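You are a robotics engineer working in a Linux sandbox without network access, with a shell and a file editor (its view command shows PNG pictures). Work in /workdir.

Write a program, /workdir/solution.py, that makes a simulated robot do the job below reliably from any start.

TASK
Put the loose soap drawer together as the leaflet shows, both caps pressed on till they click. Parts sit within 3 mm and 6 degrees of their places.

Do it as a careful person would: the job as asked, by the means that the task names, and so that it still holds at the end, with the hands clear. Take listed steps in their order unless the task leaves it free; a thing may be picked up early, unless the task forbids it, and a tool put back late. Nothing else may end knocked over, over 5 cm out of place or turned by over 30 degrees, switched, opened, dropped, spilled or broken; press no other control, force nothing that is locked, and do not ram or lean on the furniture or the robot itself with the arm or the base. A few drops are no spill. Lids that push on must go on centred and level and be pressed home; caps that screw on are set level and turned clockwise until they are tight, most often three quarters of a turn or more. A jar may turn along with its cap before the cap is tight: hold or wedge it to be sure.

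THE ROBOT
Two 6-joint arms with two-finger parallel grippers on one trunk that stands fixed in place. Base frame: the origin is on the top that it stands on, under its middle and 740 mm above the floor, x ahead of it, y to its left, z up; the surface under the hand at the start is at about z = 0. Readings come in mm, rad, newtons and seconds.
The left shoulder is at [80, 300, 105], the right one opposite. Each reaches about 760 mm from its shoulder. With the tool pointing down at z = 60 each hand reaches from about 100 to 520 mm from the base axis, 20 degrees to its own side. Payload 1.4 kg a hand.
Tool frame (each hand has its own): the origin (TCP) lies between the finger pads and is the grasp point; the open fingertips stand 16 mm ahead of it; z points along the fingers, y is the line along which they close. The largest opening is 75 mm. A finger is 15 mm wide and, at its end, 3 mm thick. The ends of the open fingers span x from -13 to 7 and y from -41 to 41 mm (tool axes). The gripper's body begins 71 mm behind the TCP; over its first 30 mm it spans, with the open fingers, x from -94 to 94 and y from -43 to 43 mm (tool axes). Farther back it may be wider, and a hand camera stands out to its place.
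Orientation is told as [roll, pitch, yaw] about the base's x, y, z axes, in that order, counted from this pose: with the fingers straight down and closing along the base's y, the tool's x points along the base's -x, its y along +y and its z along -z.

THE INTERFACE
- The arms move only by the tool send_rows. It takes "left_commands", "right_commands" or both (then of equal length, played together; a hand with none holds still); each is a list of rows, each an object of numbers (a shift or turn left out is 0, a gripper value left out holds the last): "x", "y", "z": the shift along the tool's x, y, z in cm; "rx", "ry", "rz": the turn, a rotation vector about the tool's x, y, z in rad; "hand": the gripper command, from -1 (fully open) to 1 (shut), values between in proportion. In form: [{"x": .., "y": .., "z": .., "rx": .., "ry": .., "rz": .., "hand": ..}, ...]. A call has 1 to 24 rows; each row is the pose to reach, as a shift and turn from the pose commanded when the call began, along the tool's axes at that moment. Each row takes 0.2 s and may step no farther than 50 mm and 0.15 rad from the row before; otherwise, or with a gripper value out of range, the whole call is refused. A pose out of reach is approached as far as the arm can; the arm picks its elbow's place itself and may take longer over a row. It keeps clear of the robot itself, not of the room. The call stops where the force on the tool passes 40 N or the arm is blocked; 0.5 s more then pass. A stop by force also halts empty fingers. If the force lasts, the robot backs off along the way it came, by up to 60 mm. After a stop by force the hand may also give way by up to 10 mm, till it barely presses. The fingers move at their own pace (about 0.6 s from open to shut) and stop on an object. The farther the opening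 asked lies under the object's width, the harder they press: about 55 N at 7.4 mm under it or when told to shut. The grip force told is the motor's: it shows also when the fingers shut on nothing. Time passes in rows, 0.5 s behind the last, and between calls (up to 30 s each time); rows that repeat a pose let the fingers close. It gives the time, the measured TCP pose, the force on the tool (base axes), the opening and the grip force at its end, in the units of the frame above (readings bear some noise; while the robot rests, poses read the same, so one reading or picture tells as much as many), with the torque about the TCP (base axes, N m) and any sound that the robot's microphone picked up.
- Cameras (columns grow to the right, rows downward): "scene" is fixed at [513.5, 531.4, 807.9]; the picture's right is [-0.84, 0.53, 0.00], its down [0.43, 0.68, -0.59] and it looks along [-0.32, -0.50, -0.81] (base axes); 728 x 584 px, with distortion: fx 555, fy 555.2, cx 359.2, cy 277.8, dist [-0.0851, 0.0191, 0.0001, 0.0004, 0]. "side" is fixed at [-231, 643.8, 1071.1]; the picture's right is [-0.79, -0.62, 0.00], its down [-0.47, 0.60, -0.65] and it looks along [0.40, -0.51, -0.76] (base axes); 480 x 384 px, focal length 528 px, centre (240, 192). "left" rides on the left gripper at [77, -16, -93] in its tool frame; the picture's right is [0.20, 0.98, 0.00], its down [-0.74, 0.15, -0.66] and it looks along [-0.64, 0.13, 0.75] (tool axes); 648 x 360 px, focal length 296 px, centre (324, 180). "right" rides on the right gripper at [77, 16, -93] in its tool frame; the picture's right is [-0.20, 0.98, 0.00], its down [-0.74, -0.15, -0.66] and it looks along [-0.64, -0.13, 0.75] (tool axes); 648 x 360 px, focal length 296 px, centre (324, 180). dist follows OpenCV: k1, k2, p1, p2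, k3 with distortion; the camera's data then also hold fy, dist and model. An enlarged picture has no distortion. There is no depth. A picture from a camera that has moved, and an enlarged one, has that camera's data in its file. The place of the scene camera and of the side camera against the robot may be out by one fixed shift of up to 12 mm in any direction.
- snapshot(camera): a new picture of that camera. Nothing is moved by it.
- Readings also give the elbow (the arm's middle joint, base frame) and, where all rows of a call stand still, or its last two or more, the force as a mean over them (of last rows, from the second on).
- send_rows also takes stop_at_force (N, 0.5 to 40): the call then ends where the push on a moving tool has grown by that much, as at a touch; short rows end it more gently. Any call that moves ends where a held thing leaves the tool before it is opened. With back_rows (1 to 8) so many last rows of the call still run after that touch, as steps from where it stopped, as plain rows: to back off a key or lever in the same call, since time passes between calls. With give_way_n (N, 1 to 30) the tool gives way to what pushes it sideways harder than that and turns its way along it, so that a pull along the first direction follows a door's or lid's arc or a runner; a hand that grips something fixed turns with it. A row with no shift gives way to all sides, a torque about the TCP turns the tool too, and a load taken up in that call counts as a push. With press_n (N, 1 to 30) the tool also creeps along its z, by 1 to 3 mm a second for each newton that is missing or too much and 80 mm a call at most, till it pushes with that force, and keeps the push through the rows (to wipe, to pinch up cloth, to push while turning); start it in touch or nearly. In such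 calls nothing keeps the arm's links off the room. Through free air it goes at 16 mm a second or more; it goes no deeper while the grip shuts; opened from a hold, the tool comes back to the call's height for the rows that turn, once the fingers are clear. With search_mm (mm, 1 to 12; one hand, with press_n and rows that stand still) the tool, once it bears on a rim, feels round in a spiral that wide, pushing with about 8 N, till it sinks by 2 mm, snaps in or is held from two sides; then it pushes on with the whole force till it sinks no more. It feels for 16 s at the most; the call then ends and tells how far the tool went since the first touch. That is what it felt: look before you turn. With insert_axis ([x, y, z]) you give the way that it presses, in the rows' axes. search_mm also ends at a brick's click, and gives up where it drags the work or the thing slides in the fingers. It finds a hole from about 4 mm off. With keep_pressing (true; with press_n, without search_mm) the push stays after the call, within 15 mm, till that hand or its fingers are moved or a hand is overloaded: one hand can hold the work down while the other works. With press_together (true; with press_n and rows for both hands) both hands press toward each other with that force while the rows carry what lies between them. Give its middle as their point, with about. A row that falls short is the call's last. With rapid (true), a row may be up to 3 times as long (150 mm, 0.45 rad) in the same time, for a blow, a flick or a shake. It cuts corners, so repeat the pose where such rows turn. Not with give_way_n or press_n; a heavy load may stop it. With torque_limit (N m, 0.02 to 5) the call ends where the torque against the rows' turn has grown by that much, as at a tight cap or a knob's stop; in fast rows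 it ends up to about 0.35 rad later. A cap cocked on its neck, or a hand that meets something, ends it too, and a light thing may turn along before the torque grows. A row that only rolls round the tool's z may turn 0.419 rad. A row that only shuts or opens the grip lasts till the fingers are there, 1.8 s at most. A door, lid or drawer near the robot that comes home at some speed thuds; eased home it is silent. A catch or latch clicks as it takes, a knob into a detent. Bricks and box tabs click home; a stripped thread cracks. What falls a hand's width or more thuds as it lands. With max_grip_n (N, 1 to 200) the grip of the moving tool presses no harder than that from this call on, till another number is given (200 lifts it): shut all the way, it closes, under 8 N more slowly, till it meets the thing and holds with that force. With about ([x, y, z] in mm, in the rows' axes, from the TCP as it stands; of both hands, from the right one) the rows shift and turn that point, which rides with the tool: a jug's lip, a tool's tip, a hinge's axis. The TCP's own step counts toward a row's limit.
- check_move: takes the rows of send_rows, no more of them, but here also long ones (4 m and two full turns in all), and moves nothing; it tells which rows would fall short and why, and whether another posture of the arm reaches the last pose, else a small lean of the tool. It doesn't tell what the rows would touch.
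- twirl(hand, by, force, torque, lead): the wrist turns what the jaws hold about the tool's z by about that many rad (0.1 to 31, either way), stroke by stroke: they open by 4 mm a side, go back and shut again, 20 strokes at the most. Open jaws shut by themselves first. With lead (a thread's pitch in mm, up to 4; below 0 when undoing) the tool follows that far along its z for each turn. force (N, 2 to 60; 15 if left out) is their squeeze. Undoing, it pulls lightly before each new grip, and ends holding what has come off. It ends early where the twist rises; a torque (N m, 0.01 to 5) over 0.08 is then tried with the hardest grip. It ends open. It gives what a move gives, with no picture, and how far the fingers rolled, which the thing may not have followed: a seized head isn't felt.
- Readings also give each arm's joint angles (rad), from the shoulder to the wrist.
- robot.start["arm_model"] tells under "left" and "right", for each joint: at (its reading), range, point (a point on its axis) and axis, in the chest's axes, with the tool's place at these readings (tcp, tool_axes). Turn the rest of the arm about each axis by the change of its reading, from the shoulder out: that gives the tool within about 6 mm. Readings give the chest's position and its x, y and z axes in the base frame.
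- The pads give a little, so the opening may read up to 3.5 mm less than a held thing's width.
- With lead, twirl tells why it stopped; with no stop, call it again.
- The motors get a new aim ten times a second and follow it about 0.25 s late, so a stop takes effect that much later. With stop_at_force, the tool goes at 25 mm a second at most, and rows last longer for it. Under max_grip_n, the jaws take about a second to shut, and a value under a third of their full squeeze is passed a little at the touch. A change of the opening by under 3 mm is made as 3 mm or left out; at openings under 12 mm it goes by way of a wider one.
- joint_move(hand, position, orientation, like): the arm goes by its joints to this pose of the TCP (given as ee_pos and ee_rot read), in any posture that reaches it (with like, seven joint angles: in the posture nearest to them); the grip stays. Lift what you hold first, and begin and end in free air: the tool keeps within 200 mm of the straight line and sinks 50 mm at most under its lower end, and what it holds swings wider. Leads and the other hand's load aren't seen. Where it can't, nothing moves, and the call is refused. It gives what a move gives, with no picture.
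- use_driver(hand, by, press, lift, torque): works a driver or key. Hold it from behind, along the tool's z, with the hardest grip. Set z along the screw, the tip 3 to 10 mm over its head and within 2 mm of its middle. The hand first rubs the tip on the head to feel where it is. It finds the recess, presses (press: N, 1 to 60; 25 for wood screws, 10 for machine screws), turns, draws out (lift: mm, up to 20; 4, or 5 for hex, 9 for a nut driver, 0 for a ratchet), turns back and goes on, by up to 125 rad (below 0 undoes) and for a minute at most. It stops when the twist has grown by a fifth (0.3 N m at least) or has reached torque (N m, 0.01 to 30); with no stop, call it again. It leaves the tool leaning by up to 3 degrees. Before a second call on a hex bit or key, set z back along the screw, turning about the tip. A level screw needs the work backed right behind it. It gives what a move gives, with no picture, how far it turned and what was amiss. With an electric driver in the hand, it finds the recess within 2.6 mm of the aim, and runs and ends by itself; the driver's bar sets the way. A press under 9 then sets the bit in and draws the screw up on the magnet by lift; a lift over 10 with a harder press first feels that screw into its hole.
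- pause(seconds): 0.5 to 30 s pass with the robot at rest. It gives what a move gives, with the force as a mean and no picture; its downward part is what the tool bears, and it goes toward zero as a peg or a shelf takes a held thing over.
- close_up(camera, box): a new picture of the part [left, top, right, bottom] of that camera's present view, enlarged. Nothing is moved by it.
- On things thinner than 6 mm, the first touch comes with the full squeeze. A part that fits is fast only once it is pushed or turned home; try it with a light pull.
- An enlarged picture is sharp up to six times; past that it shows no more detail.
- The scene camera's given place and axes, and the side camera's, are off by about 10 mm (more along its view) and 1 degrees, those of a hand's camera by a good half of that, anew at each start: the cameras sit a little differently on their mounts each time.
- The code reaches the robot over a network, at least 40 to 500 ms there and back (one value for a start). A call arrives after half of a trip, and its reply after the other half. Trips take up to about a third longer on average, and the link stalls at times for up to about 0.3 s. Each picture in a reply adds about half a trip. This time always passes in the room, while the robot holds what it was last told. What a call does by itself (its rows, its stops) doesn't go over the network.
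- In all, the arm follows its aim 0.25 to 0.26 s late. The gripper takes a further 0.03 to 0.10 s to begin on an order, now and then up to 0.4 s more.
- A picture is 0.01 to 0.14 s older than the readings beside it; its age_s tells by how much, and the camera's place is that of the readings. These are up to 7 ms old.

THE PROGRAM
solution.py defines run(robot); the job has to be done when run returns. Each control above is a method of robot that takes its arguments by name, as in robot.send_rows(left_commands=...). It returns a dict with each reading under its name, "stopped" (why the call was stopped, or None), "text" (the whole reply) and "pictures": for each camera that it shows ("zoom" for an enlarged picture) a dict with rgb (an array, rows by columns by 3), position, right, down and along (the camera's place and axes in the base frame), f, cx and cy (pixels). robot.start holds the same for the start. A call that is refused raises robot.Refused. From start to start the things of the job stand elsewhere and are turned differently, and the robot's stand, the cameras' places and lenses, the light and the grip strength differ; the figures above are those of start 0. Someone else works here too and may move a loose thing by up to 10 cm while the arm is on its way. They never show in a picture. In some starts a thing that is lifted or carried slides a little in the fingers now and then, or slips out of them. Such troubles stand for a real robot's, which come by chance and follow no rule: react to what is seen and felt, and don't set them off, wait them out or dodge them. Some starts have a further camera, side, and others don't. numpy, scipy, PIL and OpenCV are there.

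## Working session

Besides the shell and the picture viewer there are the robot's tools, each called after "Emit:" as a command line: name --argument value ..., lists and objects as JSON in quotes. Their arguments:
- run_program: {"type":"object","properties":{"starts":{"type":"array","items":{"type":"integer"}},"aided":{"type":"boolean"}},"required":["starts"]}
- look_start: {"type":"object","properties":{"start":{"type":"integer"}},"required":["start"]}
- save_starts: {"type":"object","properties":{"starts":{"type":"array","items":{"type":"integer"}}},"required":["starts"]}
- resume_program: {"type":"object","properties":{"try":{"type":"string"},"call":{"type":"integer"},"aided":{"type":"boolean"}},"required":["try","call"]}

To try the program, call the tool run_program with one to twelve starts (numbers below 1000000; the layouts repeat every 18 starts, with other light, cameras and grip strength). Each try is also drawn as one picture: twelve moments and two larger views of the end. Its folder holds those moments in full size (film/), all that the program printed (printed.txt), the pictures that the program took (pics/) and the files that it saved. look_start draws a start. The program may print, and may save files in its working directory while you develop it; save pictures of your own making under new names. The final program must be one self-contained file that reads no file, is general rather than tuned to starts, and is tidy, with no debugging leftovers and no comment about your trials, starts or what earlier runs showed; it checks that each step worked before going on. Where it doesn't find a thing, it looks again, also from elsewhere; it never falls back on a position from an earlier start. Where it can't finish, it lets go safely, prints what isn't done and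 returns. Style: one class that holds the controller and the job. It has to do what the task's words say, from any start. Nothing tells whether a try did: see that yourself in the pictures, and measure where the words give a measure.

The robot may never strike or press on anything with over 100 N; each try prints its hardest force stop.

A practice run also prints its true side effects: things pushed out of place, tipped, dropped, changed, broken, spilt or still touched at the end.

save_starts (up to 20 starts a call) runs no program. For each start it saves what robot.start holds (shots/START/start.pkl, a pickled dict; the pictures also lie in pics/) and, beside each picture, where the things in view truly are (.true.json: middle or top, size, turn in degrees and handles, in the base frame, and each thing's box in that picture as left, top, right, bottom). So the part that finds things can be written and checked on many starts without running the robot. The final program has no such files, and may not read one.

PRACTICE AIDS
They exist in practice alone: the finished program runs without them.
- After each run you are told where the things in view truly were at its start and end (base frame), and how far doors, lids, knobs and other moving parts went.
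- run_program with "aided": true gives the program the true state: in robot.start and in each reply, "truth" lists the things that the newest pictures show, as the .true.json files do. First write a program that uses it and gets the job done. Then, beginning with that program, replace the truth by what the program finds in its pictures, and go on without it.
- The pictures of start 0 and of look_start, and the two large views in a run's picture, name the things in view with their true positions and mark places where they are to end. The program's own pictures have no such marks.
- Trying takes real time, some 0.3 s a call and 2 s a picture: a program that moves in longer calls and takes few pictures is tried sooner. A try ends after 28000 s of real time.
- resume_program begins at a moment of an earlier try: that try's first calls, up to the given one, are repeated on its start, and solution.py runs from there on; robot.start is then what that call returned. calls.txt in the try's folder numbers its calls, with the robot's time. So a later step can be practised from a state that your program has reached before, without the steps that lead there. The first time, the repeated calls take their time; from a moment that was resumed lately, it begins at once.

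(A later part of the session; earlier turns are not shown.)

```bash
cd /workdir && cat src/g_core.py
```

```text
# ---------------------------------------------------------------- the controller and the job

FRICTION = np.array([0.7, 2.5, 1.2, 6.8, 7.5, 8.2]) / 1000      # how far each joint trails its aim
PARKED = np.array([0.0, -0.25, 1.4, 1.45, 0.0, 0.0])
ABOVE = 105.0       # a height of the tool at which its fingertips are over the drawer
TOUR = [(420, 240), (330, 40), (400, -170), (190, -170), (230, 330)]
OUTSIDE = body("outside", shape("", pair(-300, 900, 520, 900, 0, 900, y=0) + pair(-300, 270, 430, 900, 250, 900, y=0)
                                + [box(-400, -190, -900, 900, 0, 900)]), pose())
BERTH = shape("", [rod(0, 0, 66, -105, 330)])       # what the robot keeps free round the foot of an arm
LOW_AIR = body("low air", shape("", [box(110, 700, -700, 700, 0, 75)]), pose())
FAR_SIDE = body("far side", shape("", [box(450, 700, -700, 700, 0, 320)]), pose())


class Setback(Exception):
    """A step did not work out; the job looks again and tries anew."""


class SoapDrawerJob:
    def __init__(self, robot):
        self.robot, self.reply, self.pictures = robot, robot.start, robot.start["pictures"]
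        self.parts = kit_parts()
        self.arms = [self.new_arm(hand) for hand in ("left", "right")]
        for arm, other in (self.arms, self.arms[::-1]):
            arm.neighbour = [body("berth", BERTH, other.base), *arm_bodies(other, PARKED, WIDEST)]
        self.fixed = {name: body(name, None, camera_pose(picture), spread(13, 1.6))
                      for name, picture in self.pictures.items() if name in ("scene", "side")}
        self.gains = {name: np.ones(3, np.float32) for name in self.pictures}
        self.world = {name: body(name, SHAPES[name], pose()) for name in ("table", "mast")}
        self.seated, self.clicks = set(), 0

    def new_arm(self, hand):
        start = self.robot.start
        points = np.array(start["arm_model"][hand]["point"])
        nominal = Record(base=pose(np.r_[points[0, :2], points[1, 2]] + start["chest position"]),
                         offsets=np.zeros(6), soft=False)
        joints = joints_for(nominal, self.read_tool(hand))
        arm = Record(hand=hand, nominal=nominal, first=joints, joints=joints, width=start[f"{hand}_width"],
                     seen_mount=inverse(self.read_tool(hand)) @ camera_pose(self.pictures[hand]),
                     errors=np.zeros(len(ARM_DOUBT)), sightings=[], slip=pose(), held=None,
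                     lead=np.zeros(6), moves=0)
        calibrate(arm)
        return arm

    # ------------------------------------------------------------ state

    def read_tool(self, hand):
        roll, pitch, yaw = self.reply[f"{hand}_ee_rot"]
        return pose(self.reply[f"{hand}_ee_pos"], turn(yaw * EZ) @ turn(pitch * EY) @ turn(roll * EX) @ DOWN)

    def tool(self, arm):
        """The tool's true pose: by the calibrated arm, and by what its camera last saw nearby."""
        return arm.slip @ tool_at(arm, arm.joints)

    def other(self, arm):
        return self.arms[arm is self.arms[0]]

    def holder(self, item):
        return next((arm for arm in self.arms if arm.held and arm.held.item is item), None)

    def scene(self, but=None):
        return [thing for name, thing in self.world.items() if name != but]

    def missing(self):
        return [item for item in self.parts if item.name not in self.world]

    def loose(self):
        return [item for item in self.parts if item.name not in self.seated]

    def in_drawer(self, item):
        if item.name not in self.world:
            return False
        place = apply(inverse(self.world["drawer"].pose), self.middle(self.world[item.name])[None])
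        return (np.abs(place) < HOLLOW + 30 * EZ).all()

    def bodies(self, arm):
        return gripper_bodies(arm.hand, self.tool(arm), arm.width) + arm_bodies(arm, arm.joints, arm.width)[4:]

    @staticmethod
    def load(arm):
        return placed(inverse(arm.held.hold), arm.held.item.balls) if arm.held else NO_LOAD

    def obstacles(self, arm):
        """What an arm has to keep clear of, with the space where things may be that are not yet found."""
        unknown = [LOW_AIR] * bool(self.missing()) + [FAR_SIDE] * ("leaflet" not in self.world)
        return self.scene(arm.held and arm.held.item.name) + [OUTSIDE] + unknown + self.bodies(self.other(arm))

    # ------------------------------------------------------------ moving

    def note(self, reply):
        """Takes in the readings of a reply."""
        self.reply = reply
        self.clicks += any(sound in str(reply.get("heard")) for sound in ("snap", "click"))
        for arm in self.arms:
            joints = joints_for(arm.nominal, self.read_tool(arm.hand))
            arm.joints, arm.width = np.where(np.isnan(joints), arm.joints, joints), reply[f"{arm.hand}_width"]
            if arm.held:
                self.world[arm.held.item.name].pose = self.tool(arm) @ inverse(arm.held.hold)

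    def send(self, arm, way, opening=None, when=0, touching=False, **options):
        """Plays joint readings, one to a row, each joint led by what its friction takes. Tells whether it was stopped.
        The fingers go to the opening, if one is given, when that row is reached.

        Rows count from the arm's aim, which is not told: it is taken to lie ahead of the readings by the lead.
        What free moves fall short by corrects that guess, the less the more of them there have been."""
        way, aims, base = np.vstack([way] + [way[-1]] * 3), [], tool_at(arm.nominal, arm.joints + arm.lead)
        lead, arm.lead = arm.lead, np.zeros(6)
        for joints, step in zip(way, np.diff(way, axis=0, prepend=[arm.joints])):
            lead = np.clip(lead + 6 * step, -FRICTION, FRICTION)
            aims.append(tool_at(arm.nominal, joints + lead))
        for first in range(0, len(aims), 24):
            moves = inverse(base) @ np.array(aims[first:first + 24])
            rows = [dict(zip(("x", "y", "z", "rx", "ry", "rz"), np.r_[move[:3, 3] / 10, turn_vector(move)].tolist()))
                    for move in moves]
            if opening is not None and first <= when < first + 24:
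                rows[when - first]["hand"] = float(np.clip(1 - 2 * opening / WIDEST, -1, 1))
            try:
                self.note(self.robot.send_rows(**{f"{arm.hand}_commands": rows}, **options))
            except self.robot.Refused as refusal:
                raise Setback(f"a move was refused: {refusal}") from None
            base = base @ moves[-1]
            if self.reply["stopped"]:
                arm.moves = 0
                break
        else:
            arm.moves += 1
            learned, most = (0.1, 0.1) if touching else (max(1 / arm.moves, 0.25), 0.025)
            arm.lead = lead + (1 - learned) * np.clip(way[-1] - arm.joints, -most, most)
        self.carry(arm)
        return bool(self.reply["stopped"])

    def carry(self, arm):
        """Moves a held part along with the hand, and notices when it is gone."""
        if arm.held:
            item, width = arm.held.item, arm.held.width
            self.world[item.name].pose = self.tool(arm) @ inverse(arm.held.hold)
            if arm.width < max(width - 6, 0.3 * width) or "left the" in (self.reply["stopped"] or ""):
                arm.held = None
                self.forget(item)
                raise Setback(f"the {item.name} has slipped from the {arm.hand} hand")

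    def way_to(self, arm, goal, opening=None):
        """A free way to the goal's joint angles, or None. The other arm makes room if it can."""
        other, width, load = self.other(arm), max(arm.width, opening or 0), self.load(arm)
        yielding = goal is not PARKED and not other.held
        if yielding and clearance(arm_balls(arm, goal, width, load), self.bodies(other), 50) < 45:
            self.park(other)
        way = route(arm, goal, width, load, self.obstacles(arm))
        if way is None and yielding:
            self.park(other)
            way = route(arm, goal, width, load, self.obstacles(arm))
        return way

    def first_free(self, arm, way, opening):
        """The first row of a way at which the fingers can go to an opening without meeting anything."""
        room = [clearance(gripper_balls(arm.hand, tool_at(arm, way), width), self.obstacles(arm), 15)
                for width in np.linspace(arm.width, opening, 5)]
        return int(np.min(room, axis=0).argmax())

    def travel(self, arm, goal, opening=None, way=None):
        """Goes through free air to the goal's joint angles."""
        if not leeway(goal) > 0:
            raise Setback(f"the {arm.hand} arm cannot reach")
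        for _ in range(2):
            way = self.way_to(arm, goal, opening) if way is None else way
            if way is None:
                raise Setback(f"the {arm.hand} arm has no free way")
            arm.slip, arm.moves, way = pose(), 0, paced(arm, np.vstack([arm.joints, way]))
            if self.send(arm, way, opening, 0 if opening is None else self.first_free(arm, way, opening)):
                raise Setback(f"the {arm.hand} arm was stopped on its way: {self.reply['stopped']}")
            if self.miss(arm, tool_at(arm, goal)) < 12:
                return
            way = None
        raise Setback(f"the {arm.hand} arm fell short")

    def park(self, arm):
        if np.abs(arm.joints - PARKED).max() > 0.1:
            self.travel(arm, PARKED)

    def glide(self, arm, goal, pace=10.0, start=None, **options):
        """Goes straight to a true tool pose, by so many millimetres a row. Tells whether it was stopped."""
        here = self.tool(arm) if start is None else start
        step = step_to(here, goal)
        count = int(max(np.linalg.norm(step[:3]) / pace, np.linalg.norm(step[3:]) / 0.08)) + 1
        way = joints_for(arm, inverse(arm.slip) @ nudged(here, np.linspace(0, 1, count + 1)[1:, None] * step))
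        if np.isnan(way).any() or leeway(way[-1]) < 0.005:
            raise Setback(f"the {arm.hand} arm cannot reach")
        return self.send(arm, way, **options)

    def miss(self, arm, goal):
        """How far the tool is from a pose, in millimetres at its tip and a hand's width from there."""
        step = step_to(self.tool(arm), goal)
        return max(np.linalg.norm(step[:3]), 80 * np.linalg.norm(step[3:]))

    def settle(self, arm, goal, within):
        """Friction lets the tool come to rest a little off, and differently each time: tries until it is close."""
        for lap in range(5):
            if self.miss(arm, goal) < within * (1 + 0.15 * lap):
                break
            if self.glide(arm, goal):
                raise Setback(f"the {arm.hand} hand has met something")

    def back_off(self, arm, shift, **options):
        """Shifts the tool as far along a line as the arm reaches."""
        goals = shifted(self.tool(arm), np.outer([1, 0.85, 0.7, 0.55, 0.4, 0.2], shift))
        able = leeway(joints_for(arm, inverse(arm.slip) @ goals)) > 0.01
        if able.any():
            self.glide(arm, goals[able.argmax()], **options)

    def way_up(self, arm):
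        """The shift that takes the fingers up from a part, and out of the drawer."""
        return max(35, ABOVE - self.tool(arm)[2, 3]) * EZ

    def set_fingers(self, arm, opening):
        self.send(arm, [arm.joints], opening, touching=True)

    # ------------------------------------------------------------ looking

    def lens(self, name, joints=None):
        """A camera's whole view as it is now, or with its arm at other joint angles, but for the picture."""
        arm = next((arm for arm in self.arms if arm.hand == name), None)
        arms = [thing for each in self.arms if each is not arm for thing in self.bodies(each)]
        if arm is None:
            return view(self.pictures[name], self.gains[name], Record(**vars(self.fixed[name]), arm=None), arms)
        joints = arm.joints if joints is None else joints
        camera = expected_camera(arm, joints)
        camera.pose, camera.joints, camera.arm = arm.slip @ camera.pose, joints, arm
        riders = gripper_bodies(name, inverse(arm.mount), arm.width)[:3]
        return view(self.pictures[name], self.gains[name], camera, arms + arm_bodies(arm, joints, 0)[4:7], riders)

    def shoot(self, lens, point=None, radius=0.0):
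        """A new view through a lens: its whole picture, or a ball about a point enlarged."""
        middle, half = lens.size / 2, lens.size / 2
        if point is not None:
            middle, depth = project(lens, point)
            half = lens.size * np.clip(radius * lens.f / depth / lens.size[1], 1 / 12, 1 / 2)
            middle = np.clip(middle, half, lens.size - half)
        corners = np.r_[middle - half, middle + half].round().astype(int).tolist()
        picture = self.robot.close_up(camera=lens.camera.name, box=corners)["pictures"]["zoom"]
        return view(picture, self.gains[lens.camera.name], lens.camera, lens.arms, lens.riders)

    def shows(self, lens, points, but=None):
        """The share of the points that a lens has in sight."""
        pixel, depth = project(lens, points)
        hit = cast(self.scene(but) + blockers(lens), lens.camera.pose[:3, 3], pixel_rays(lens, pixel))[0]
        return np.mean(in_frame(lens, pixel, 8) & (depth > 30) & (hit > depth - 4))

    def landmarks(self):
        return [thing for name, thing in self.world.items() if name in ("drawer", "board", "clips") or name in self.seated]

    def anchor(self, seen):
        """Finds a view's camera against the drawer and its board. Tells whether that worked."""
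        camera, marks, found = seen.camera, self.landmarks(), []
        start, doubt = camera.pose, camera.doubt
        for wide in (False, True)[int(np.trace(doubt[3:, 3:]) > np.radians(1.0) ** 2):]:
            camera.pose, camera.doubt = start, doubt
            if wide:
                camera.doubt = doubt + spread(2.5, 0.5)
                search([seen], camera, marks, self.scene())
                camera.doubt = doubt / 6 + ARM_PLAY
            fit([seen], marks, self.scene())
            found.append(dict(vars(camera), score=camera.score - 0.02 * len(found)))
            if camera.score > 0.82:
                break
        vars(camera).update(max(found, key=lambda state: state["score"]))
        if camera.count < 60 or camera.score < 0.55:
            camera.pose, camera.doubt = start, doubt
            return False
        camera.doubt = 3 * camera.left
        return True

    def glance(self, arm):
        """A hand's whole view, which also adds to the calibration of its arm."""
        seen = self.shoot(self.lens(arm.hand))
        camera = seen.camera
        if self.anchor(seen) and camera.count > 150:
            arm.sightings.append((camera.joints, camera.pose, camera.left))
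            calibrate(arm)
            arm.slip = pose()
        self.follow(camera)
        return seen

    def follow(self, camera):
        """Takes a hand's pose from where its camera has been found."""
        if camera.arm:
            camera.arm.slip = camera.pose @ inverse(tool_at(camera.arm, camera.joints) @ camera.arm.mount)

    def look_from(self, arm, points, near, far, judge=None, but=None, steep=(0.6, 1.45), opening=None):
        """Brings a hand's camera to where it sees the points. The judge adds a cost for each place."""
        target, others = points.mean(0), self.bodies(self.other(arm))
        joints, eyes = vantages(arm, target, near, far, steep)
        hidden = np.mean([cast(self.scene(but) + others, point, eyes - point)[0] < 1 for point in points], axis=0)
        cost = 0.2 * np.abs(joints - arm.joints).sum(1) + 0.1 / leeway(joints) + 5 * hidden + (judge(eyes) if judge else 0)
        obstacles, width, choices = self.obstacles(arm), max(arm.width, opening or 0), []
        for index in np.argsort(cost)[:min(300, (hidden < 0.9).sum())]:
            if (clearance(arm_balls(arm, joints[index], width), others, 47) > 46
                    and room_for(arm, joints[index][None], width, obstacles, 26)[0] > 25):
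                share = self.shows(self.lens(arm.hand, joints[index]), points, but)
                choices += [(cost[index] + 5 * (1 - share - hidden[index]), index)] * bool(share)
            if len(choices) > 7:
                break
        for _, index in sorted(choices)[:3]:
            way = self.way_to(arm, joints[index], opening)
            if way is not None:
                self.travel(arm, joints[index], opening, way)
                return True
        return False

    # ------------------------------------------------------------ getting the bearings

    def tour(self, arm):
        """Whole views of spots all over the top. The first ones also show how the hand's camera sits."""
        side, views = np.sign(arm.base[1, 3]), []

        def judge(eyes):
            apart = [np.linalg.norm(eyes - seen.camera.pose[:3, 3], axis=1) for seen in views]
            return np.maximum(60 - side * eyes[:, 1], 0) / 35 - eyes[:, 2] / 200 - np.min(apart + [150 + 0 * eyes[:, 0]], 0) / 100

        self.park(self.other(arm))
        for index, (x, y) in enumerate(TOUR):
            if self.look_from(arm, np.array([[x, side * y, 20.0]]), 280, 450, judge, opening=WIDEST * (index < 2)):
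                views.append(self.shoot(self.lens(arm.hand)))
            if index == 1:
                self.find_mount(arm, views)
        return views

    def find_mount(self, arm, views):
        """Finds how a hand's camera sits, by the open fingers in its pictures."""
        along = np.r_[arm.mount[:3, 2], 0, 0, 0]
        camera = body(arm.hand, None, arm.mount, spread(4.5, 0.55) + 8 ** 2 * np.outer(along, along))
        fingers = gripper_bodies(arm.hand, pose(), arm.width)
        own = [Record(**{**vars(seen), "camera": camera, "arms": [], "riders": []}) for seen in views]
        own.append(view(self.pictures[arm.hand], self.gains[arm.hand], camera))
        search(own, camera, fingers[:2], fingers[:3])
        camera.doubt = spread(2.5, 0.5)
        fit(own, fingers[:2], fingers[:3], 4)
        if camera.score < 0.35:
            raise Setback(f"the {arm.hand} camera does not see its fingers")
        arm.seen_mount = camera.pose
        calibrate(arm)
        for seen in views:
            seen.riders = gripper_bodies(arm.hand, inverse(arm.mount), arm.width)[:3]
            seen.camera.pose = tool_at(arm, seen.camera.joints) @ arm.mount

    def get_bearings(self, views, reach):
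        """Finds the drawer, and against it the cameras of the views and both arms. Tells whether all that fits."""
        for arm in self.arms:
            arm.errors, arm.sightings = np.zeros(len(ARM_DOUBT)), []
            calibrate(arm)
        for seen in views:
            seen.camera.pose = expected_camera(seen.camera.arm, seen.camera.joints).pose
        frame = locate_board(views)
        for slack in (spread([5, reach, 5], 1.2), spread(3, 0.8), spread(2, 0.6)):
            self.world.update({name: body(name, SHAPES[name], frame) for name in ("drawer", "board", "clips")})
            for arm in self.arms:
                found = []
                for seen in [seen for seen in views if seen.camera.arm is arm]:
                    expected = expected_camera(arm, seen.camera.joints)
                    seen.camera.pose, seen.camera.doubt = expected.pose, expected.doubt + slack
                    if self.anchor(seen):
                        found.append((seen.camera.joints, seen.camera.pose, seen.camera.left))
                arm.sightings = found
                calibrate(arm)
            frame = self.recentre() @ frame
        self.world.update({name: body(name, SHAPES[name], frame) for name in ("drawer", "board", "clips")})
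        for seen in views:
            seen.camera.pose = expected_camera(seen.camera.arm, seen.camera.joints).pose
            seen.camera.doubt = 2 * ARM_PLAY
            self.anchor(seen)
        return all(sum((seen.camera.score - 0.68) * seen.camera.count for seen in views if seen.camera.arm is arm) > 0
                   for arm in self.arms)

    def recentre(self):
        """Shifts and turns all that was found, so that the hands began where they were read."""
        found = np.array([tool_at(arm, arm.first)[:3, 3] for arm in self.arms])
        read = np.array([tool_at(arm.nominal, arm.first)[:3, 3] for arm in self.arms])
        swing = turn(EZ * np.cross(unit(found[0] - found[1]), unit(read[0] - read[1])))
        move = pose((read.mean(0) - swing @ found.mean(0)) * [1, 1, 0], swing)
        for arm in self.arms:
            arm.sightings = [(joints, move @ frame, left) for joints, frame, left in arm.sightings]
            calibrate(arm)
        return move

    def survey(self):
        """Looks over the whole top and finds the drawer, the leaflet and the parts."""
        views = [seen for arm in self.arms for seen in self.tour(arm)]
        self.park(self.arms[1])
        if not any(self.get_bearings(views, reach) for reach in range(10, 40, 4)):
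            raise Setback("the hands' cameras do not find the drawer")
        for name in list(self.fixed):
            seen = self.shoot(self.lens(name))
            if self.anchor(seen):
                self.fixed[name] = body(name, None, seen.camera.pose, seen.camera.doubt + spread(0.5, 0.03))
                views.append(seen)
            else:
                del self.fixed[name]
        for name in self.gains:
            mine = [seen for seen in views if seen.camera.name == name]
            self.gains[name] = self.gains[name] * (gains := white_balance(mine, self.scene()))
            for seen in mine:
                seen.rgb = seen.rgb * gains
        self.world["leaflet"] = locate_leaflet(views, self.scene(), self.world["drawer"].pose)
        self.attempt(self.find_parts, views)
```

```bash
cd /workdir && cat src/h_find.py
```

```text
    # ------------------------------------------------------------ finding the parts

    def forget(self, item):
        item.last, item.views, item.clicked = self.middle(self.world.pop(item.name)), None, False
        self.seated.discard(item.name)

    @staticmethod
    def middle(thing):
        return apply(thing.pose, thing.form.middle[None])[0]

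    def refit(self, item, views, frame, doubt):
        return refitted(item, views, self.scene(item.name), frame, doubt)

    def find_parts(self, views):
        """Finds the missing parts, with more views of the least seen places as long as it takes."""
        for lap in range(8):
            hints = []
            for item in sorted(self.missing(), key=lambda item: -item.form.radius):
                frames = locate(views, item.form, self.scene())
                thing = identify(item, views, self.scene(), frames) if len(frames) else None
                if thing and thing.score > 0.5 and thing.count > 40:
                    self.world[item.name] = thing
                else:
                    hints.append((self.middle(thing), 10) if thing and lap % 3 == 0 else (item.last, 40 + 50 * lap))
            if not hints:
                return
            views += self.look_about(views, *hints[lap % len(hints)])
        raise Setback("not found: " + ", ".join(item.name for item in self.missing()))

    def look_about(self, views, hint, reach):
        """Two views of spots that the views so far show least, rather those within reach of a hint or the board."""
        drawer = self.world["drawer"].pose
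        spots = CHANCE.uniform([120, -450, 100], [580, 450, 100], (1500, 3))
        local = apply(inverse(drawer), spots)
        spots[:, 2] = np.where((np.abs(local[:, :2]) < [90, 70]).all(1), 30, 20)
        free = clearance(np.c_[spots, 0 * spots[:, :1]][:, None], self.scene(), 5) > 4
        spots, local = spots[free], local[free]
        away = np.maximum(np.abs(local[:, :2]) - [140, 330], 0) if hint is None else spots[:, :2] - hint[:2]
        fresh = []
        for _ in range(2):
            count = np.zeros(len(spots))
            for seen in views + fresh:
                pixel, depth = project(seen, spots)
                hit = cast(self.scene() + blockers(seen), seen.camera.pose[:3, 3], pixel_rays(seen, pixel))[0]
                count += in_frame(seen, pixel) & (hit > depth) & (depth > 30)
            cost = np.minimum(count, 3) + np.linalg.norm(away, axis=1) / reach + CHANCE.random(len(spots))
            spot = spots[cost.argmin()]
            arm = self.arms[int(spot[1] + CHANCE.normal() * 120 < 0)]
            if not self.other(arm).held:
                self.park(self.other(arm))
            if not arm.held and self.look_from(arm, spot[None], 200, 380, lambda eyes: CHANCE.random(len(eyes)), opening=0):
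                fresh.append(self.glance(arm))
        return fresh

    def review(self, views, but):
        """Forgets the loose parts that are no longer where they were."""
        for item in self.parts:
            thing = self.world.get(item.name)
            if thing and item is not but and item.name not in self.seated and not self.holder(item):
                if contradicted(views, thing, self.scene(item.name)):
                    if item.form.colour in HUES or self.refit(item, views, thing.pose, spread(1.5, 2)).score < 0.35:
                        self.forget(item)

    def inspect(self, item):
        """Looks closely at a loose part, from new sides until its pose and its way round are clear."""
        views, ways = [], []
        for lap in range(5):
            thing, known = self.world[item.name], self.scene(item.name)
            middle = self.middle(thing)
            points = middle + 0.6 * (CHANCE.choice(apply(thing.pose, item.balls[:, :3]), 5) - middle)
            near = 110 + 1.1 * item.form.radius

            def judge(eyes):
                sight = unit(eyes - middle)
                alike = np.max([sight @ way for way in ways] + [0.4 + 0 * sight[:, 0]], axis=0)
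                return 4 * alike + 1.5 * sight[:, 2] + np.linalg.norm(eyes - middle, axis=1) / 200

            for arm in sorted(self.arms, key=lambda arm: np.linalg.norm(arm.base[:3, 3] - middle) * CHANCE.uniform(1, 1.2 + lap)):
                if self.look_from(arm, points, near, near + 130, judge, item.name, opening=0):
                    whole = self.glance(arm)
                    views.append(self.shoot(whole, middle, item.form.radius + 12))
                    ways.append(unit(whole.camera.pose[:3, 3] - middle))
                    self.review([whole], item)
                    break
            if len(views) < 2:
                continue
            frames = np.concatenate([thing.pose[None], locate(views, item.form, known)[:3]])
            found = identify(item, views, known, frames)
            if contradicted(views, found, known) or (found.score < 0.45 and len(views) > 2):
                break
            self.world[item.name] = found
            if found.score > 0.55 and (found.lead > 12 or lap == 4):
                item.views = views
                return
        self.forget(item)
        raise Setback(f"the {item.name} is not as it seemed")

    def measure(self, item, views, doubt, marks, may_hide=False):
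        """Fits a part and the cameras to the views, and brings the hands' poses and the hold up to date.

        Gives how far the part is from where it was taken to be. A part that is hidden may stay there."""
        thing, arm = self.world[item.name], self.holder(item)
        start, cameras = thing.pose, [(seen.camera, seen.camera.pose) for seen in views]
        thing.benefit = SHADE
        for wide in (0, 1, 2.5) if arm else (0, 1):
            thing.pose, thing.doubt = start, unspun(pinched(doubt, self.tool(arm)) if arm else doubt, item, start)
            for camera, frame in cameras:
                camera.pose = frame
            if wide:
                thing.doubt = unspun(doubt + spread(4 * wide, 6 * wide), item, start)
                search(views, thing, [thing], self.scene())
                thing.doubt = unspun(doubt + spread(1, 2), item, thing.pose)
            fit(views, [thing] + marks, self.scene())
            thing.doubt = None
            if thing.count <= 30 and may_hide and not wide:
                thing.pose = start
                break
            if thing.count > 30 and thing.score > (0.5 if wide else 0.62):
                break
        else:
            thing.pose = start
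            raise Setback(f"the {item.name} is not seen where it should be")
        for camera, _ in cameras:
            self.follow(camera)
        if arm:
            arm.held.hold = inverse(thing.pose) @ self.tool(arm)
        return np.linalg.norm(apply(thing.pose, item.balls[:, :3]) - apply(start, item.balls[:, :3]), axis=1).max()

    def close_views(self, item, names, most=2):
        """Enlarged views of where a part goes in, by those of the cameras that show it best."""
        thing, lenses = self.world[item.name], [self.lens(name) for name in names]
        sites = apply(thing.pose, item.sites + 8 * EZ)
        points, views = apply(thing.pose, item.balls[:, :3]), []
        radius = 36 if len(sites) > 1 else max(item.form.radius + 14, 30)
        if np.ptp(sites, axis=0).max() < 60:
            sites, radius, most = sites.mean(0, keepdims=True), radius + np.linalg.norm(sites[0] - sites[-1]) / 4, most + 1
        for site in sites:
            near = points[np.linalg.norm(points - site, axis=1) < radius]
            shares = [self.shows(lens, near, item.name) for lens in lenses]
            ranks = np.argsort([-share * (1.0 if lens.camera.arm else 0.6) for share, lens in zip(shares, lenses)])
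            views += [self.shoot(lenses[index], site, radius) for index in ranks[:most] if shares[index] > 0.2]
        return views
```

```bash
cd /workdir && cat src/i_job.py
```

```text
    # ------------------------------------------------------------ choosing a way

    def seat_of(self, item):
        return self.world[item.host].pose @ item.seat

    def best_way(self, item, options, least):
        """The cheapest way to a part's seat from one of the options: an arm, its holds, their widths and costs.

        The part is seated straight away, or by the other hand, or after it is set down and taken anew."""
        obstacles, seat = self.scene(item.name) + [OUTSIDE], self.seat_of(item)
        best = Record(cost=np.inf)

        def offer(cost, arm, index, step, *details):
            nonlocal best
            if cost < best.cost:
                best = Record(cost=cost, arm=arm, index=index, step=step, details=details)

        def offer_put(arm, holds, widths, costs, goal, step):
            some = np.flatnonzero(costs < best.cost - 0.5)
            if len(some):
                cost, early = put_costs(arm, item, holds[some], widths[some], goal, obstacles, least)
                cost += costs[some, None] + item.setbacks * CHANCE.random(cost.shape) + early * (step == self.set_down)
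                index, twin = np.unravel_index(cost.argmin(), cost.shape)
                offer(cost[index, twin], arm, some[index], step, goal @ item.symmetry[twin], early[index, twin])

        for option in options:
            offer_put(*option, seat, self.insert)
        floor = min(costs.min() for *_, costs in options)
        if best.cost < floor + 4.5:
            return best
        ends = {arm.hand: put_costs(arm, item, item.grips, item.widths, seat, obstacles)[0].min(1) for arm in self.arms}
        for arm, holds, widths, costs in options:
            taker = self.other(arm)
            onward = ends[taker.hand] + item.costs + 2.5
            for index in np.argsort(costs)[:30]:
                if costs[index] + onward.min() > best.cost - 0.5:
                    break
                cost = costs[index] + partner_costs(item, arm, holds[index], widths[index], taker, onward)
                for grip, twin in list(zip(*np.unravel_index(np.argsort(cost, axis=None), cost.shape)))[:3]:
                    if cost[grip, twin] < best.cost - 0.2:
                        hold = item.symmetry[twin] @ item.grips[grip]
                        station = meeting(arm, taker, inverse(holds[index]) @ hold, obstacles)
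                        if station is not None:
                            offer(cost[grip, twin], arm, index, self.hand_over, station, hold, item.widths[grip])
        if best.cost > floor + 6:
            for price, place in resting_places(item, item.rests, self.world["drawer"].pose, obstacles, 40):
                onward = min((pick_costs(arm, item, place, obstacles, np.isfinite(ends[arm.hand])).min(1)
                              + ends[arm.hand]).min() for arm in self.arms)
                for arm, holds, widths, costs in options:
                    offer_put(arm, holds, widths, costs + min(onward, 16) + price + 2.5, place, self.set_down)
        if best.cost == np.inf:
            raise Setback(f"there is no way to bring the {item.name} to its seat")
        return best

    # ------------------------------------------------------------ handling a part

    def pick_up(self, item):
        thing, obstacles = self.world[item.name], self.scene(item.name) + [OUTSIDE]
        costs = [pick_costs(arm, item, thing.pose, obstacles) for arm in self.arms]
        costs = [cost + item.setbacks * CHANCE.random(cost.shape) for cost in costs]
        if not np.isfinite(costs).any():
            return self.work_free(item)
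        way = self.best_way(item, [(arm, item.grips, item.widths, cost.min(1)) for arm, cost in zip(self.arms, costs)], 1.5)
        twin = costs[way.arm is self.arms[1]][way.index].argmin()
        self.take(way.arm, item, item.symmetry[twin] @ item.grips[way.index], item.widths[way.index])
        self.lift(way.arm)

    def work_free(self, item):
        """Deals with a part that none of its usual grips reaches: takes it with a tight grip,
        or draws it to where one fits, or takes out a seated part that is in the way."""
        frame, seated = self.world[item.name].pose, [each.name for each in self.parts if each.name in self.seated]
        choices = [[name] for name in seated if name in ("liquid gate", "short divider", "prewash sieve")]
        choices += [seated] * (bool(seated) and "siphon cap" not in seated)
        for gone in [[]] + choices * int(self.in_drawer(item)):
            obstacles = [thing for thing in self.scene(item.name) if thing.name not in gone] + [OUTSIDE]
            for shifts in (np.zeros((1, 3)), free_shifts(item, frame, obstacles)):
                found = max((tight_grip(arm, item, frame, shifts, obstacles) for arm in self.arms),
                            key=lambda grip: grip.merit)
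                if found.margin < min(0.25 * item.setbacks, 2) * CHANCE.random():
                    continue
                if gone:
                    return self.pick_up(next(each for each in self.parts if each.name == gone[-1]))
                if found.shift.any():
                    item.setbacks += 1
                    return self.drag(item, found.shift)
                self.take(found.arm, item, found.grip, found.width, found.aim)
                return self.lift(found.arm)
        raise Setback(f"the {item.name} cannot be taken where it lies")

    def lift(self, arm):
        """Raises a held part straight up until it is clear of what is round it."""
        item, heights = arm.held.item, np.arange(LIFT, 85, 5)
        balls = placed(shifted(self.world[item.name].pose, np.outer(heights, EZ)), item.balls)
        room = clearance(balls, self.scene(item.name), 9)
        self.back_off(arm, heights[np.argmax(room - 0.03 * heights)] * EZ, pace=5, stop_at_force=25)

    def take(self, arm, item, grip, width, tight=None):
        """Closes a hand on a part that lies somewhere or is in the other hand.

        In a tight place the hand opens less and comes to the given pose on the part instead of the grip."""
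        thing, giver = self.world[item.name], self.holder(item)
        aim, gap = (grip, PICK_GAP) if tight is None else (tight, DROP_GAP)
        opening, doubt = min(width + gap, WIDEST), spread(1.2, 1.5) if item.views or giver else spread(2, 3)

        def before(back):
            return thing.pose @ aim @ pose(np.multiply.outer(back, -EZ))

        hovers = eased(arm, before(HOVER * np.array([1, 1.3, 1.6])))
        room = room_at(arm, hovers, opening, self.scene(item.name), 9) - 99 * (leeway(joints_for(arm, hovers)) < 0.02)
        item.views, item.clicked = None, False
        self.travel(arm, joints_for(arm, hovers[room.argmax()]), opening)
        if tight is not None:
            self.glide(arm, hovers[room.argmax()] @ pose(3 * EZ))
        for back in (HOVER / 3, 0):
            if giver:
                lens, marks = self.lens(arm.hand), self.bodies(giver)[:2]
                views = frozen([self.shoot(self.lens(giver.hand), self.middle(thing), item.form.radius + 10)]
                               if back else [])
            else:
                lens, marks = self.glance(arm) if back else self.lens(arm.hand), self.landmarks()
                views = [lens] * bool(back)
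            views.append(self.shoot(lens, before(-PAD)[:3, 3], min(item.form.radius + 14, 55)))
            if self.measure(item, views, doubt if back else spread(0.8, 0.6), marks, True) > 7 and not giver:
                raise Setback(f"the {item.name} has moved")
            if not back:
                self.settle(arm, before(HOVER / 4), 0.5 + gap / 12)
            self.glide(arm, before(back), 5, stop_at_force=10)
            if self.miss(arm, before(back)) > (8 if back else 4.5):
                raise Setback(f"the {arm.hand} hand has met something on its way to the {item.name}")
        self.settle(arm, before(0), 1.3)
        self.set_fingers(arm, 0)
        if not max(width - 4.5, 0.3 * width) < arm.width < width + 2.5:
            self.set_fingers(arm, opening)
            raise Setback(f"the {arm.hand} hand has not got hold of the {item.name}")
        self.seated.discard(item.name)
        off = inverse(grip) @ inverse(thing.pose) @ self.tool(arm)
        hold = grip @ pose(off[:3, 3] * [1, 0, 1], turn(turn_vector(off) * EY))
        arm.held = Record(item=item, width=width, hold=hold, setbacks=item.setbacks)

    def let_go(self, arm, shift):
        width, arm.held = arm.held.width, None
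        self.set_fingers(arm, min(width + DROP_GAP, WIDEST))
        self.back_off(arm, shift)

    def hand_over(self, giver, item, station, grip, width):
        taker = self.other(giver)
        self.park(taker)
        self.travel(giver, joints_for(giver, station))
        self.take(taker, item, grip, width)
        self.let_go(giver, -HOVER * self.tool(giver)[:3, 2])
        self.park(giver)

    def set_down(self, arm, item, place, early):
        """Lays a part down in the open."""
        self.travel(arm, joints_for(arm, shifted(place, 35 * EZ) @ arm.held.hold))
        lens = self.glance(arm)
        self.carry(arm)
        zoom = self.shoot(lens, self.middle(self.world[item.name]), item.form.radius + 10)
        with suppress(Setback):
            self.measure(item, [lens, zoom], spread(1.5, 2.5), self.landmarks())
        self.glide(arm, shifted(place, 18 * EZ) @ arm.held.hold, stop_at_force=10)
        self.settle(arm, shifted(place, 15 * EZ) @ arm.held.hold, 1.3)
        for force in (5, 9):
            if self.height(item, place) > early + 3:
                self.glide(arm, shifted(place, (early - 1) * EZ) @ arm.held.hold, 3, touching=True, stop_at_force=force)
        self.let_go(arm, self.way_up(arm))

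    def put_aside(self, arm):
        """Stands a held part in its rack or lays it down, if it can be as it lies still."""
        item, drawer, ways = arm.held.item, self.world["drawer"].pose, []
        obstacles, level = self.scene(item.name) + [OUTSIDE], levelled(item.form, self.world[item.name].pose)[0]
        places = [(price + extra, place) for extra, rests in ((2, item.rests), (8, level[None, :3, :3]))
                  for price, place in resting_places(item, rests, drawer, obstacles, 120)]
        if item.rack:
            places += [(0, place) for place in drawer @ pose(item.rack) @ item.lookalikes
                       if clearance(placed(shifted(place, EZ), item.balls), obstacles) > -0.5]
        for price, place in places:
            cost, early = put_costs(arm, item, arm.held.hold[None], np.array([arm.held.width]), place, obstacles, -0.5)
            ways.append((price + cost.min(), place @ item.symmetry[cost.argmin()], early.flat[cost.argmin()]))
        cost, *way = min(ways, key=lambda way: way[0], default=[np.inf])
        if cost == np.inf:
            raise Setback(f"there is no place to lay the {item.name} down")
        self.set_down(arm, item, *way)

    def watch(self, arm, item, seat):
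        """Brings the other hand's camera to where it sees a part go in, from another side than the arm's own."""
        sites = apply(seat, item.sites + (item.entry + 3) * EZ)
        own, across = unit((self.tool(arm) @ arm.mount)[:3, 3] - sites.mean(0)), self.tool(arm)[:3, 1]
        other, near = self.other(arm), 130 + 0.5 * np.ptp(sites, axis=0).max()

        def judge(eyes):
            sight = unit(eyes - sites.mean(0))
            return (3 * np.abs(sight @ own) + 8 * np.maximum(0.45 - np.abs(sight @ across), 0) + sight[:, 2]
                    + np.linalg.norm(eyes - sites.mean(0), axis=1) / 150)

        points = np.repeat(sites, 3, axis=0) + CHANCE.normal(size=(3 * len(sites), 3)) * [5, 5, 1]
        if self.look_from(other, points, near, near + 150, judge, item.name, (0.45, 1.3), 0):
            self.glance(other)
        return [arm.hand, other.hand, *self.fixed]

    def offset(self, item, goal):
        """How far a part is to the side of a pose, at its foot and by a third at its crown."""
        frame, points = self.world[item.name].pose, np.vstack([item.sites, item.crown / 3])
        return np.linalg.norm((apply(frame, points) - apply(goal, points))[:, :2], axis=1).max()

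    def height(self, item, seat):
        return self.world[item.name].pose[2, 3] - seat[2, 3]

    def insert(self, arm, item, seat, early):
        """Lines the held part up over its seat by sight, lowers it in and lets go."""
        self.travel(arm, joints_for(arm, shifted(seat, (max(item.entry, 40) + 10) * EZ) @ arm.held.hold))
        self.glance(arm)
        self.carry(arm)
        cameras = self.watch(arm, item, seat)
        self.measure(item, self.close_views(item, cameras), spread(2, 3), self.landmarks())
        self.glide(arm, shifted(seat, (item.entry + 7) * EZ) @ arm.held.hold, 5, stop_at_force=10)
        self.measure(item, self.close_views(item, cameras), spread(0.8, 1), self.landmarks())
        clicks = self.clicks
        self.lower(arm, item, seat, early or 3.5 * item.cap, cameras)
        for force in (16, 30) if item.cap and not early else ():
            if self.clicks == clicks:
                self.push(arm, self.height(item, seat), force)
        item.clicked = self.clicks > clicks
        self.let_go(arm, self.way_up(arm))
        self.world[item.name].pose = seat
        views = self.close_views(item, cameras)
        self.measure(item, views, spread(1.5, 2), self.landmarks())
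        item.views = views if len({seen.camera.name for seen in views}) > 1 else None

    def lower(self, arm, item, seat, floor, cameras):
        """Lowers a part past its rims to a height. Where it is caught, it is raised a little and lined up anew."""
        caught = 0
        while caught < 6:
            rim = max((rim for rim in item.rims if floor < rim < self.height(item, seat) + 2.5), default=None)
            for lap in range(0 if rim is None else 6):
                if self.offset(item, seat) < 0.7 + 0.15 * lap and self.height(item, seat) < rim + 6:
                    break
                self.glide(arm, shifted(seat, (rim + 2.5) * EZ) @ arm.held.hold, 3, stop_at_force=8)
            goal = floor if rim is None else max(rim - 5, floor)
            self.glide(arm, shifted(seat, goal * EZ) @ arm.held.hold, 4 if rim is None else 2,
                       touching=True, stop_at_force=8 + 2 * caught)
            if self.height(item, seat) > goal + 2.5 and not (item.cap and self.height(item, seat) < 6.5):
                caught += 1
                if caught > 2 and self.height(item, seat) < min(item.rims) - 8:
                    return
                self.back_off(arm, 4 * EZ)
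                self.measure(item, self.close_views(item, cameras), spread(1.2, 2), self.landmarks())
            elif goal == floor:
                return
        if self.height(item, seat) > min(item.rims) - 2:
            raise Setback(f"the {item.name} does not go in")

    def push(self, arm, gap, force):
        """Pushes straight down across a gap until the soft arm bears with a force."""
        self.back_off(arm, -(gap + 0.7 * force + 3) * EZ, pace=2.5, touching=True, stop_at_force=force)

    def poise(self, item, spot, shift):
        """Brings the shut fingertips of the better placed hand just over a spot on a part.

        Gives that hand's arm, and its pose on the spot."""
        obstacles, item.views = self.scene(item.name) + [OUTSIDE], None
        choices = [(cost.min(), index, tools[cost.argmin()])
                   for index, (tools, cost) in enumerate(press_poses(arm, spot, shift, obstacles) for arm in self.arms)]
        cost, index, tool = min(choices, key=lambda choice: choice[0])
        if cost == np.inf:
            raise Setback(f"the {item.name} cannot be reached")
        arm = self.arms[index]
        self.travel(arm, joints_for(arm, eased(arm, shifted(tool, max(25, 70 - spot[2]) * EZ))), 0)
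        self.glance(arm)
        self.glide(arm, shifted(tool, 8 * EZ), stop_at_force=10)
        self.settle(arm, shifted(tool, 6 * EZ), 1.3)
        return arm, tool

    def press(self, item, proud):
        """Presses a part that stands proud of its seat home."""
        thing, clicks = self.world[item.name], self.clicks
        arm, _ = self.poise(item, apply(thing.pose, item.crown[None])[0], 0 * EZ)
        self.push(arm, proud + 6, 30 if item.cap else 6 + 6 * item.presses)
        item.clicked = item.cap and self.clicks > clicks
        thing.pose = shifted(thing.pose, -proud * EZ)
        self.back_off(arm, self.way_up(arm))

    def drag(self, item, shift):
        """Draws a part along with the shut fingertips lightly on top of it."""
        thing, middle = self.world[item.name], self.middle(self.world[item.name])
        depth = cast([thing], middle + 200 * EZ, -EZ[None])[0][0]
        arm, tool = self.poise(item, middle + (200 - min(depth, 200)) * EZ, shift)
        start = shifted(tool, -2 * EZ)
        self.glide(arm, start, 2, touching=True, stop_at_force=15)
        self.glide(arm, shifted(start, shift + 6 * unit(shift)), 3, start, touching=True, stop_at_force=25)
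        thing.pose = shifted(thing.pose, (self.tool(arm) - start)[:3, 3] * [1, 1, 0])
        self.back_off(arm, self.way_up(arm))

    def misfit(self, item):
        """How far a part stands proud of its seat, how far to the side of it, and by how many degrees it is turned."""
        frames, seat = self.world[item.name].pose @ item.symmetry, self.seat_of(item)
        cosine = (np.einsum("nij,ij->n", frames[:, :3, :3], seat[:3, :3]) - 1) / 2
        frame = frames[cosine.argmax()]
        cosine = frame[:3, 2] @ seat[:3, 2] if item.round else cosine.max()
        shift = (apply(frame, item.form.middle[None]) - apply(seat, item.form.middle[None]))[0]
        return shift[2], np.linalg.norm(shift[:2]), np.degrees(np.arccos(min(cosine, 1)))

    def sits(self, item):
        """Whether a part's last views show it in its seat about as well as anywhere. If so, it is taken to be there."""
        thing, (proud, aside, turned) = self.world[item.name], self.misfit(item)
        if np.hypot(proud, aside) > 6 or turned > 9 or (item.cap and item.presses < 2):
            return False
        seated = self.refit(item, item.views, self.seat_of(item), item.play)
        if seated.score > thing.score - 0.06 or (np.hypot(proud, aside) < 1.6 and turned < 3):
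            self.world[item.name] = seated
            return True
        return False

    # ------------------------------------------------------------ the job

    def advance(self, item, due):
        """Takes the next step with a part: toward its seat if it is due, or else out of the way."""
        arm = self.holder(item)
        if arm and (not due or item.setbacks > arm.held.setbacks + 2):
            self.put_aside(arm)
        elif arm:
            way = self.best_way(item, [(arm, arm.held.hold[None], np.array([arm.held.width]), np.zeros(1))], -0.5)
            way.step(arm, item, *way.details)
        elif item.clicked:
            self.world[item.name].pose = self.seat_of(item)
            self.seated.add(item.name)
        elif self.missing():
            for each in self.arms:
                self.park(each)
            self.find_parts([self.shoot(self.lens(name)) for name in self.fixed])
        elif not item.views:
            self.inspect(item)
        elif self.sits(item):
            self.seated.add(item.name)
        else:
            proud, aside, turned = self.misfit(item)
            item.presses += 1
            if -3 < proud < min(item.rims) - 2 and aside < 4 and turned < 8 and item.presses < 4:
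                self.press(item, max(proud, 0))
            else:
                item.presses = 0
                self.pick_up(item)

    def get_clear(self):
        """Draws the hands back from whatever they are close to."""
        for arm in sorted(self.arms, key=lambda arm: bool(arm.held)):
            if clearance(arm_balls(arm, arm.joints, arm.width, self.load(arm)), self.obstacles(arm), 20) > 12:
                continue
            if arm.held:
                self.lift(arm)
            else:
                self.back_off(arm, -30 * self.tool(arm)[:3, 2], stop_at_force=15)

    def attempt(self, step, *details):
        """Takes a step and tells whether it worked. After a setback the hands are drawn clear."""
        try:
            step(*details)
            return True
        except Setback as setback:
            print(setback)
        try:
            self.get_clear()
        except Setback as setback:
            print(setback)
        return False

    def assemble(self):
        """Seats the loose parts in their order, unless one gives too much trouble. Tells whether all sit.

        A part that lies in the drawer before its turn is dealt with first."""
        for _ in range(250):
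            if not (loose := self.loose()):
                break
            strays = [item for item in loose[1:] if self.in_drawer(item)]
            item = ([item for item in loose if self.holder(item)] + strays + loose)[0]
            if item.setbacks > 16:
                break
            if not self.attempt(self.advance, item, item is loose[0] and not strays):
                item.setbacks, item.views = item.setbacks + 1, None
        return not self.loose()

    def check_all(self):
        """Looks into the drawer with both hands' cameras, and takes up again what is no longer in its seat."""
        points, views = apply(self.world["drawer"].pose, CHANCE.uniform([-95, -70, 60], [90, 70, 70], (12, 3))), []
        for arm in self.arms:
            if self.look_from(arm, points, 220, 340, steep=(1.0, 1.45), opening=0):
                views.append(self.shoot(self.glance(arm), points.mean(0), 115))
        for item in self.parts:
            found = self.refit(item, views, self.world[item.name].pose, spread(2, 2))
            moved = np.linalg.norm(self.middle(found) - self.middle(self.world[item.name]))
            if moved > 3 or (found.count > 40 and found.score < 0.45):
                self.seated.discard(item.name)
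                item.views, item.clicked = None, False

    def run(self):
        if any(self.attempt(self.survey) for _ in range(3)):
            for lap in range(3):
                if not self.assemble() or lap == 2:
                    break
                if self.attempt(self.check_all) and not self.loose():
                    break
        for arm in self.arms:
            if arm.held:
                any(self.attempt(self.put_aside, arm) for _ in range(3))
            any(self.attempt(self.park, arm) for _ in range(3))
        undone = ", ".join(item.name for item in self.loose())
        print(f"Not done: {undone}" if undone else "The soap drawer is put together.")


def run(robot):
    SoapDrawerJob(robot).run()
```

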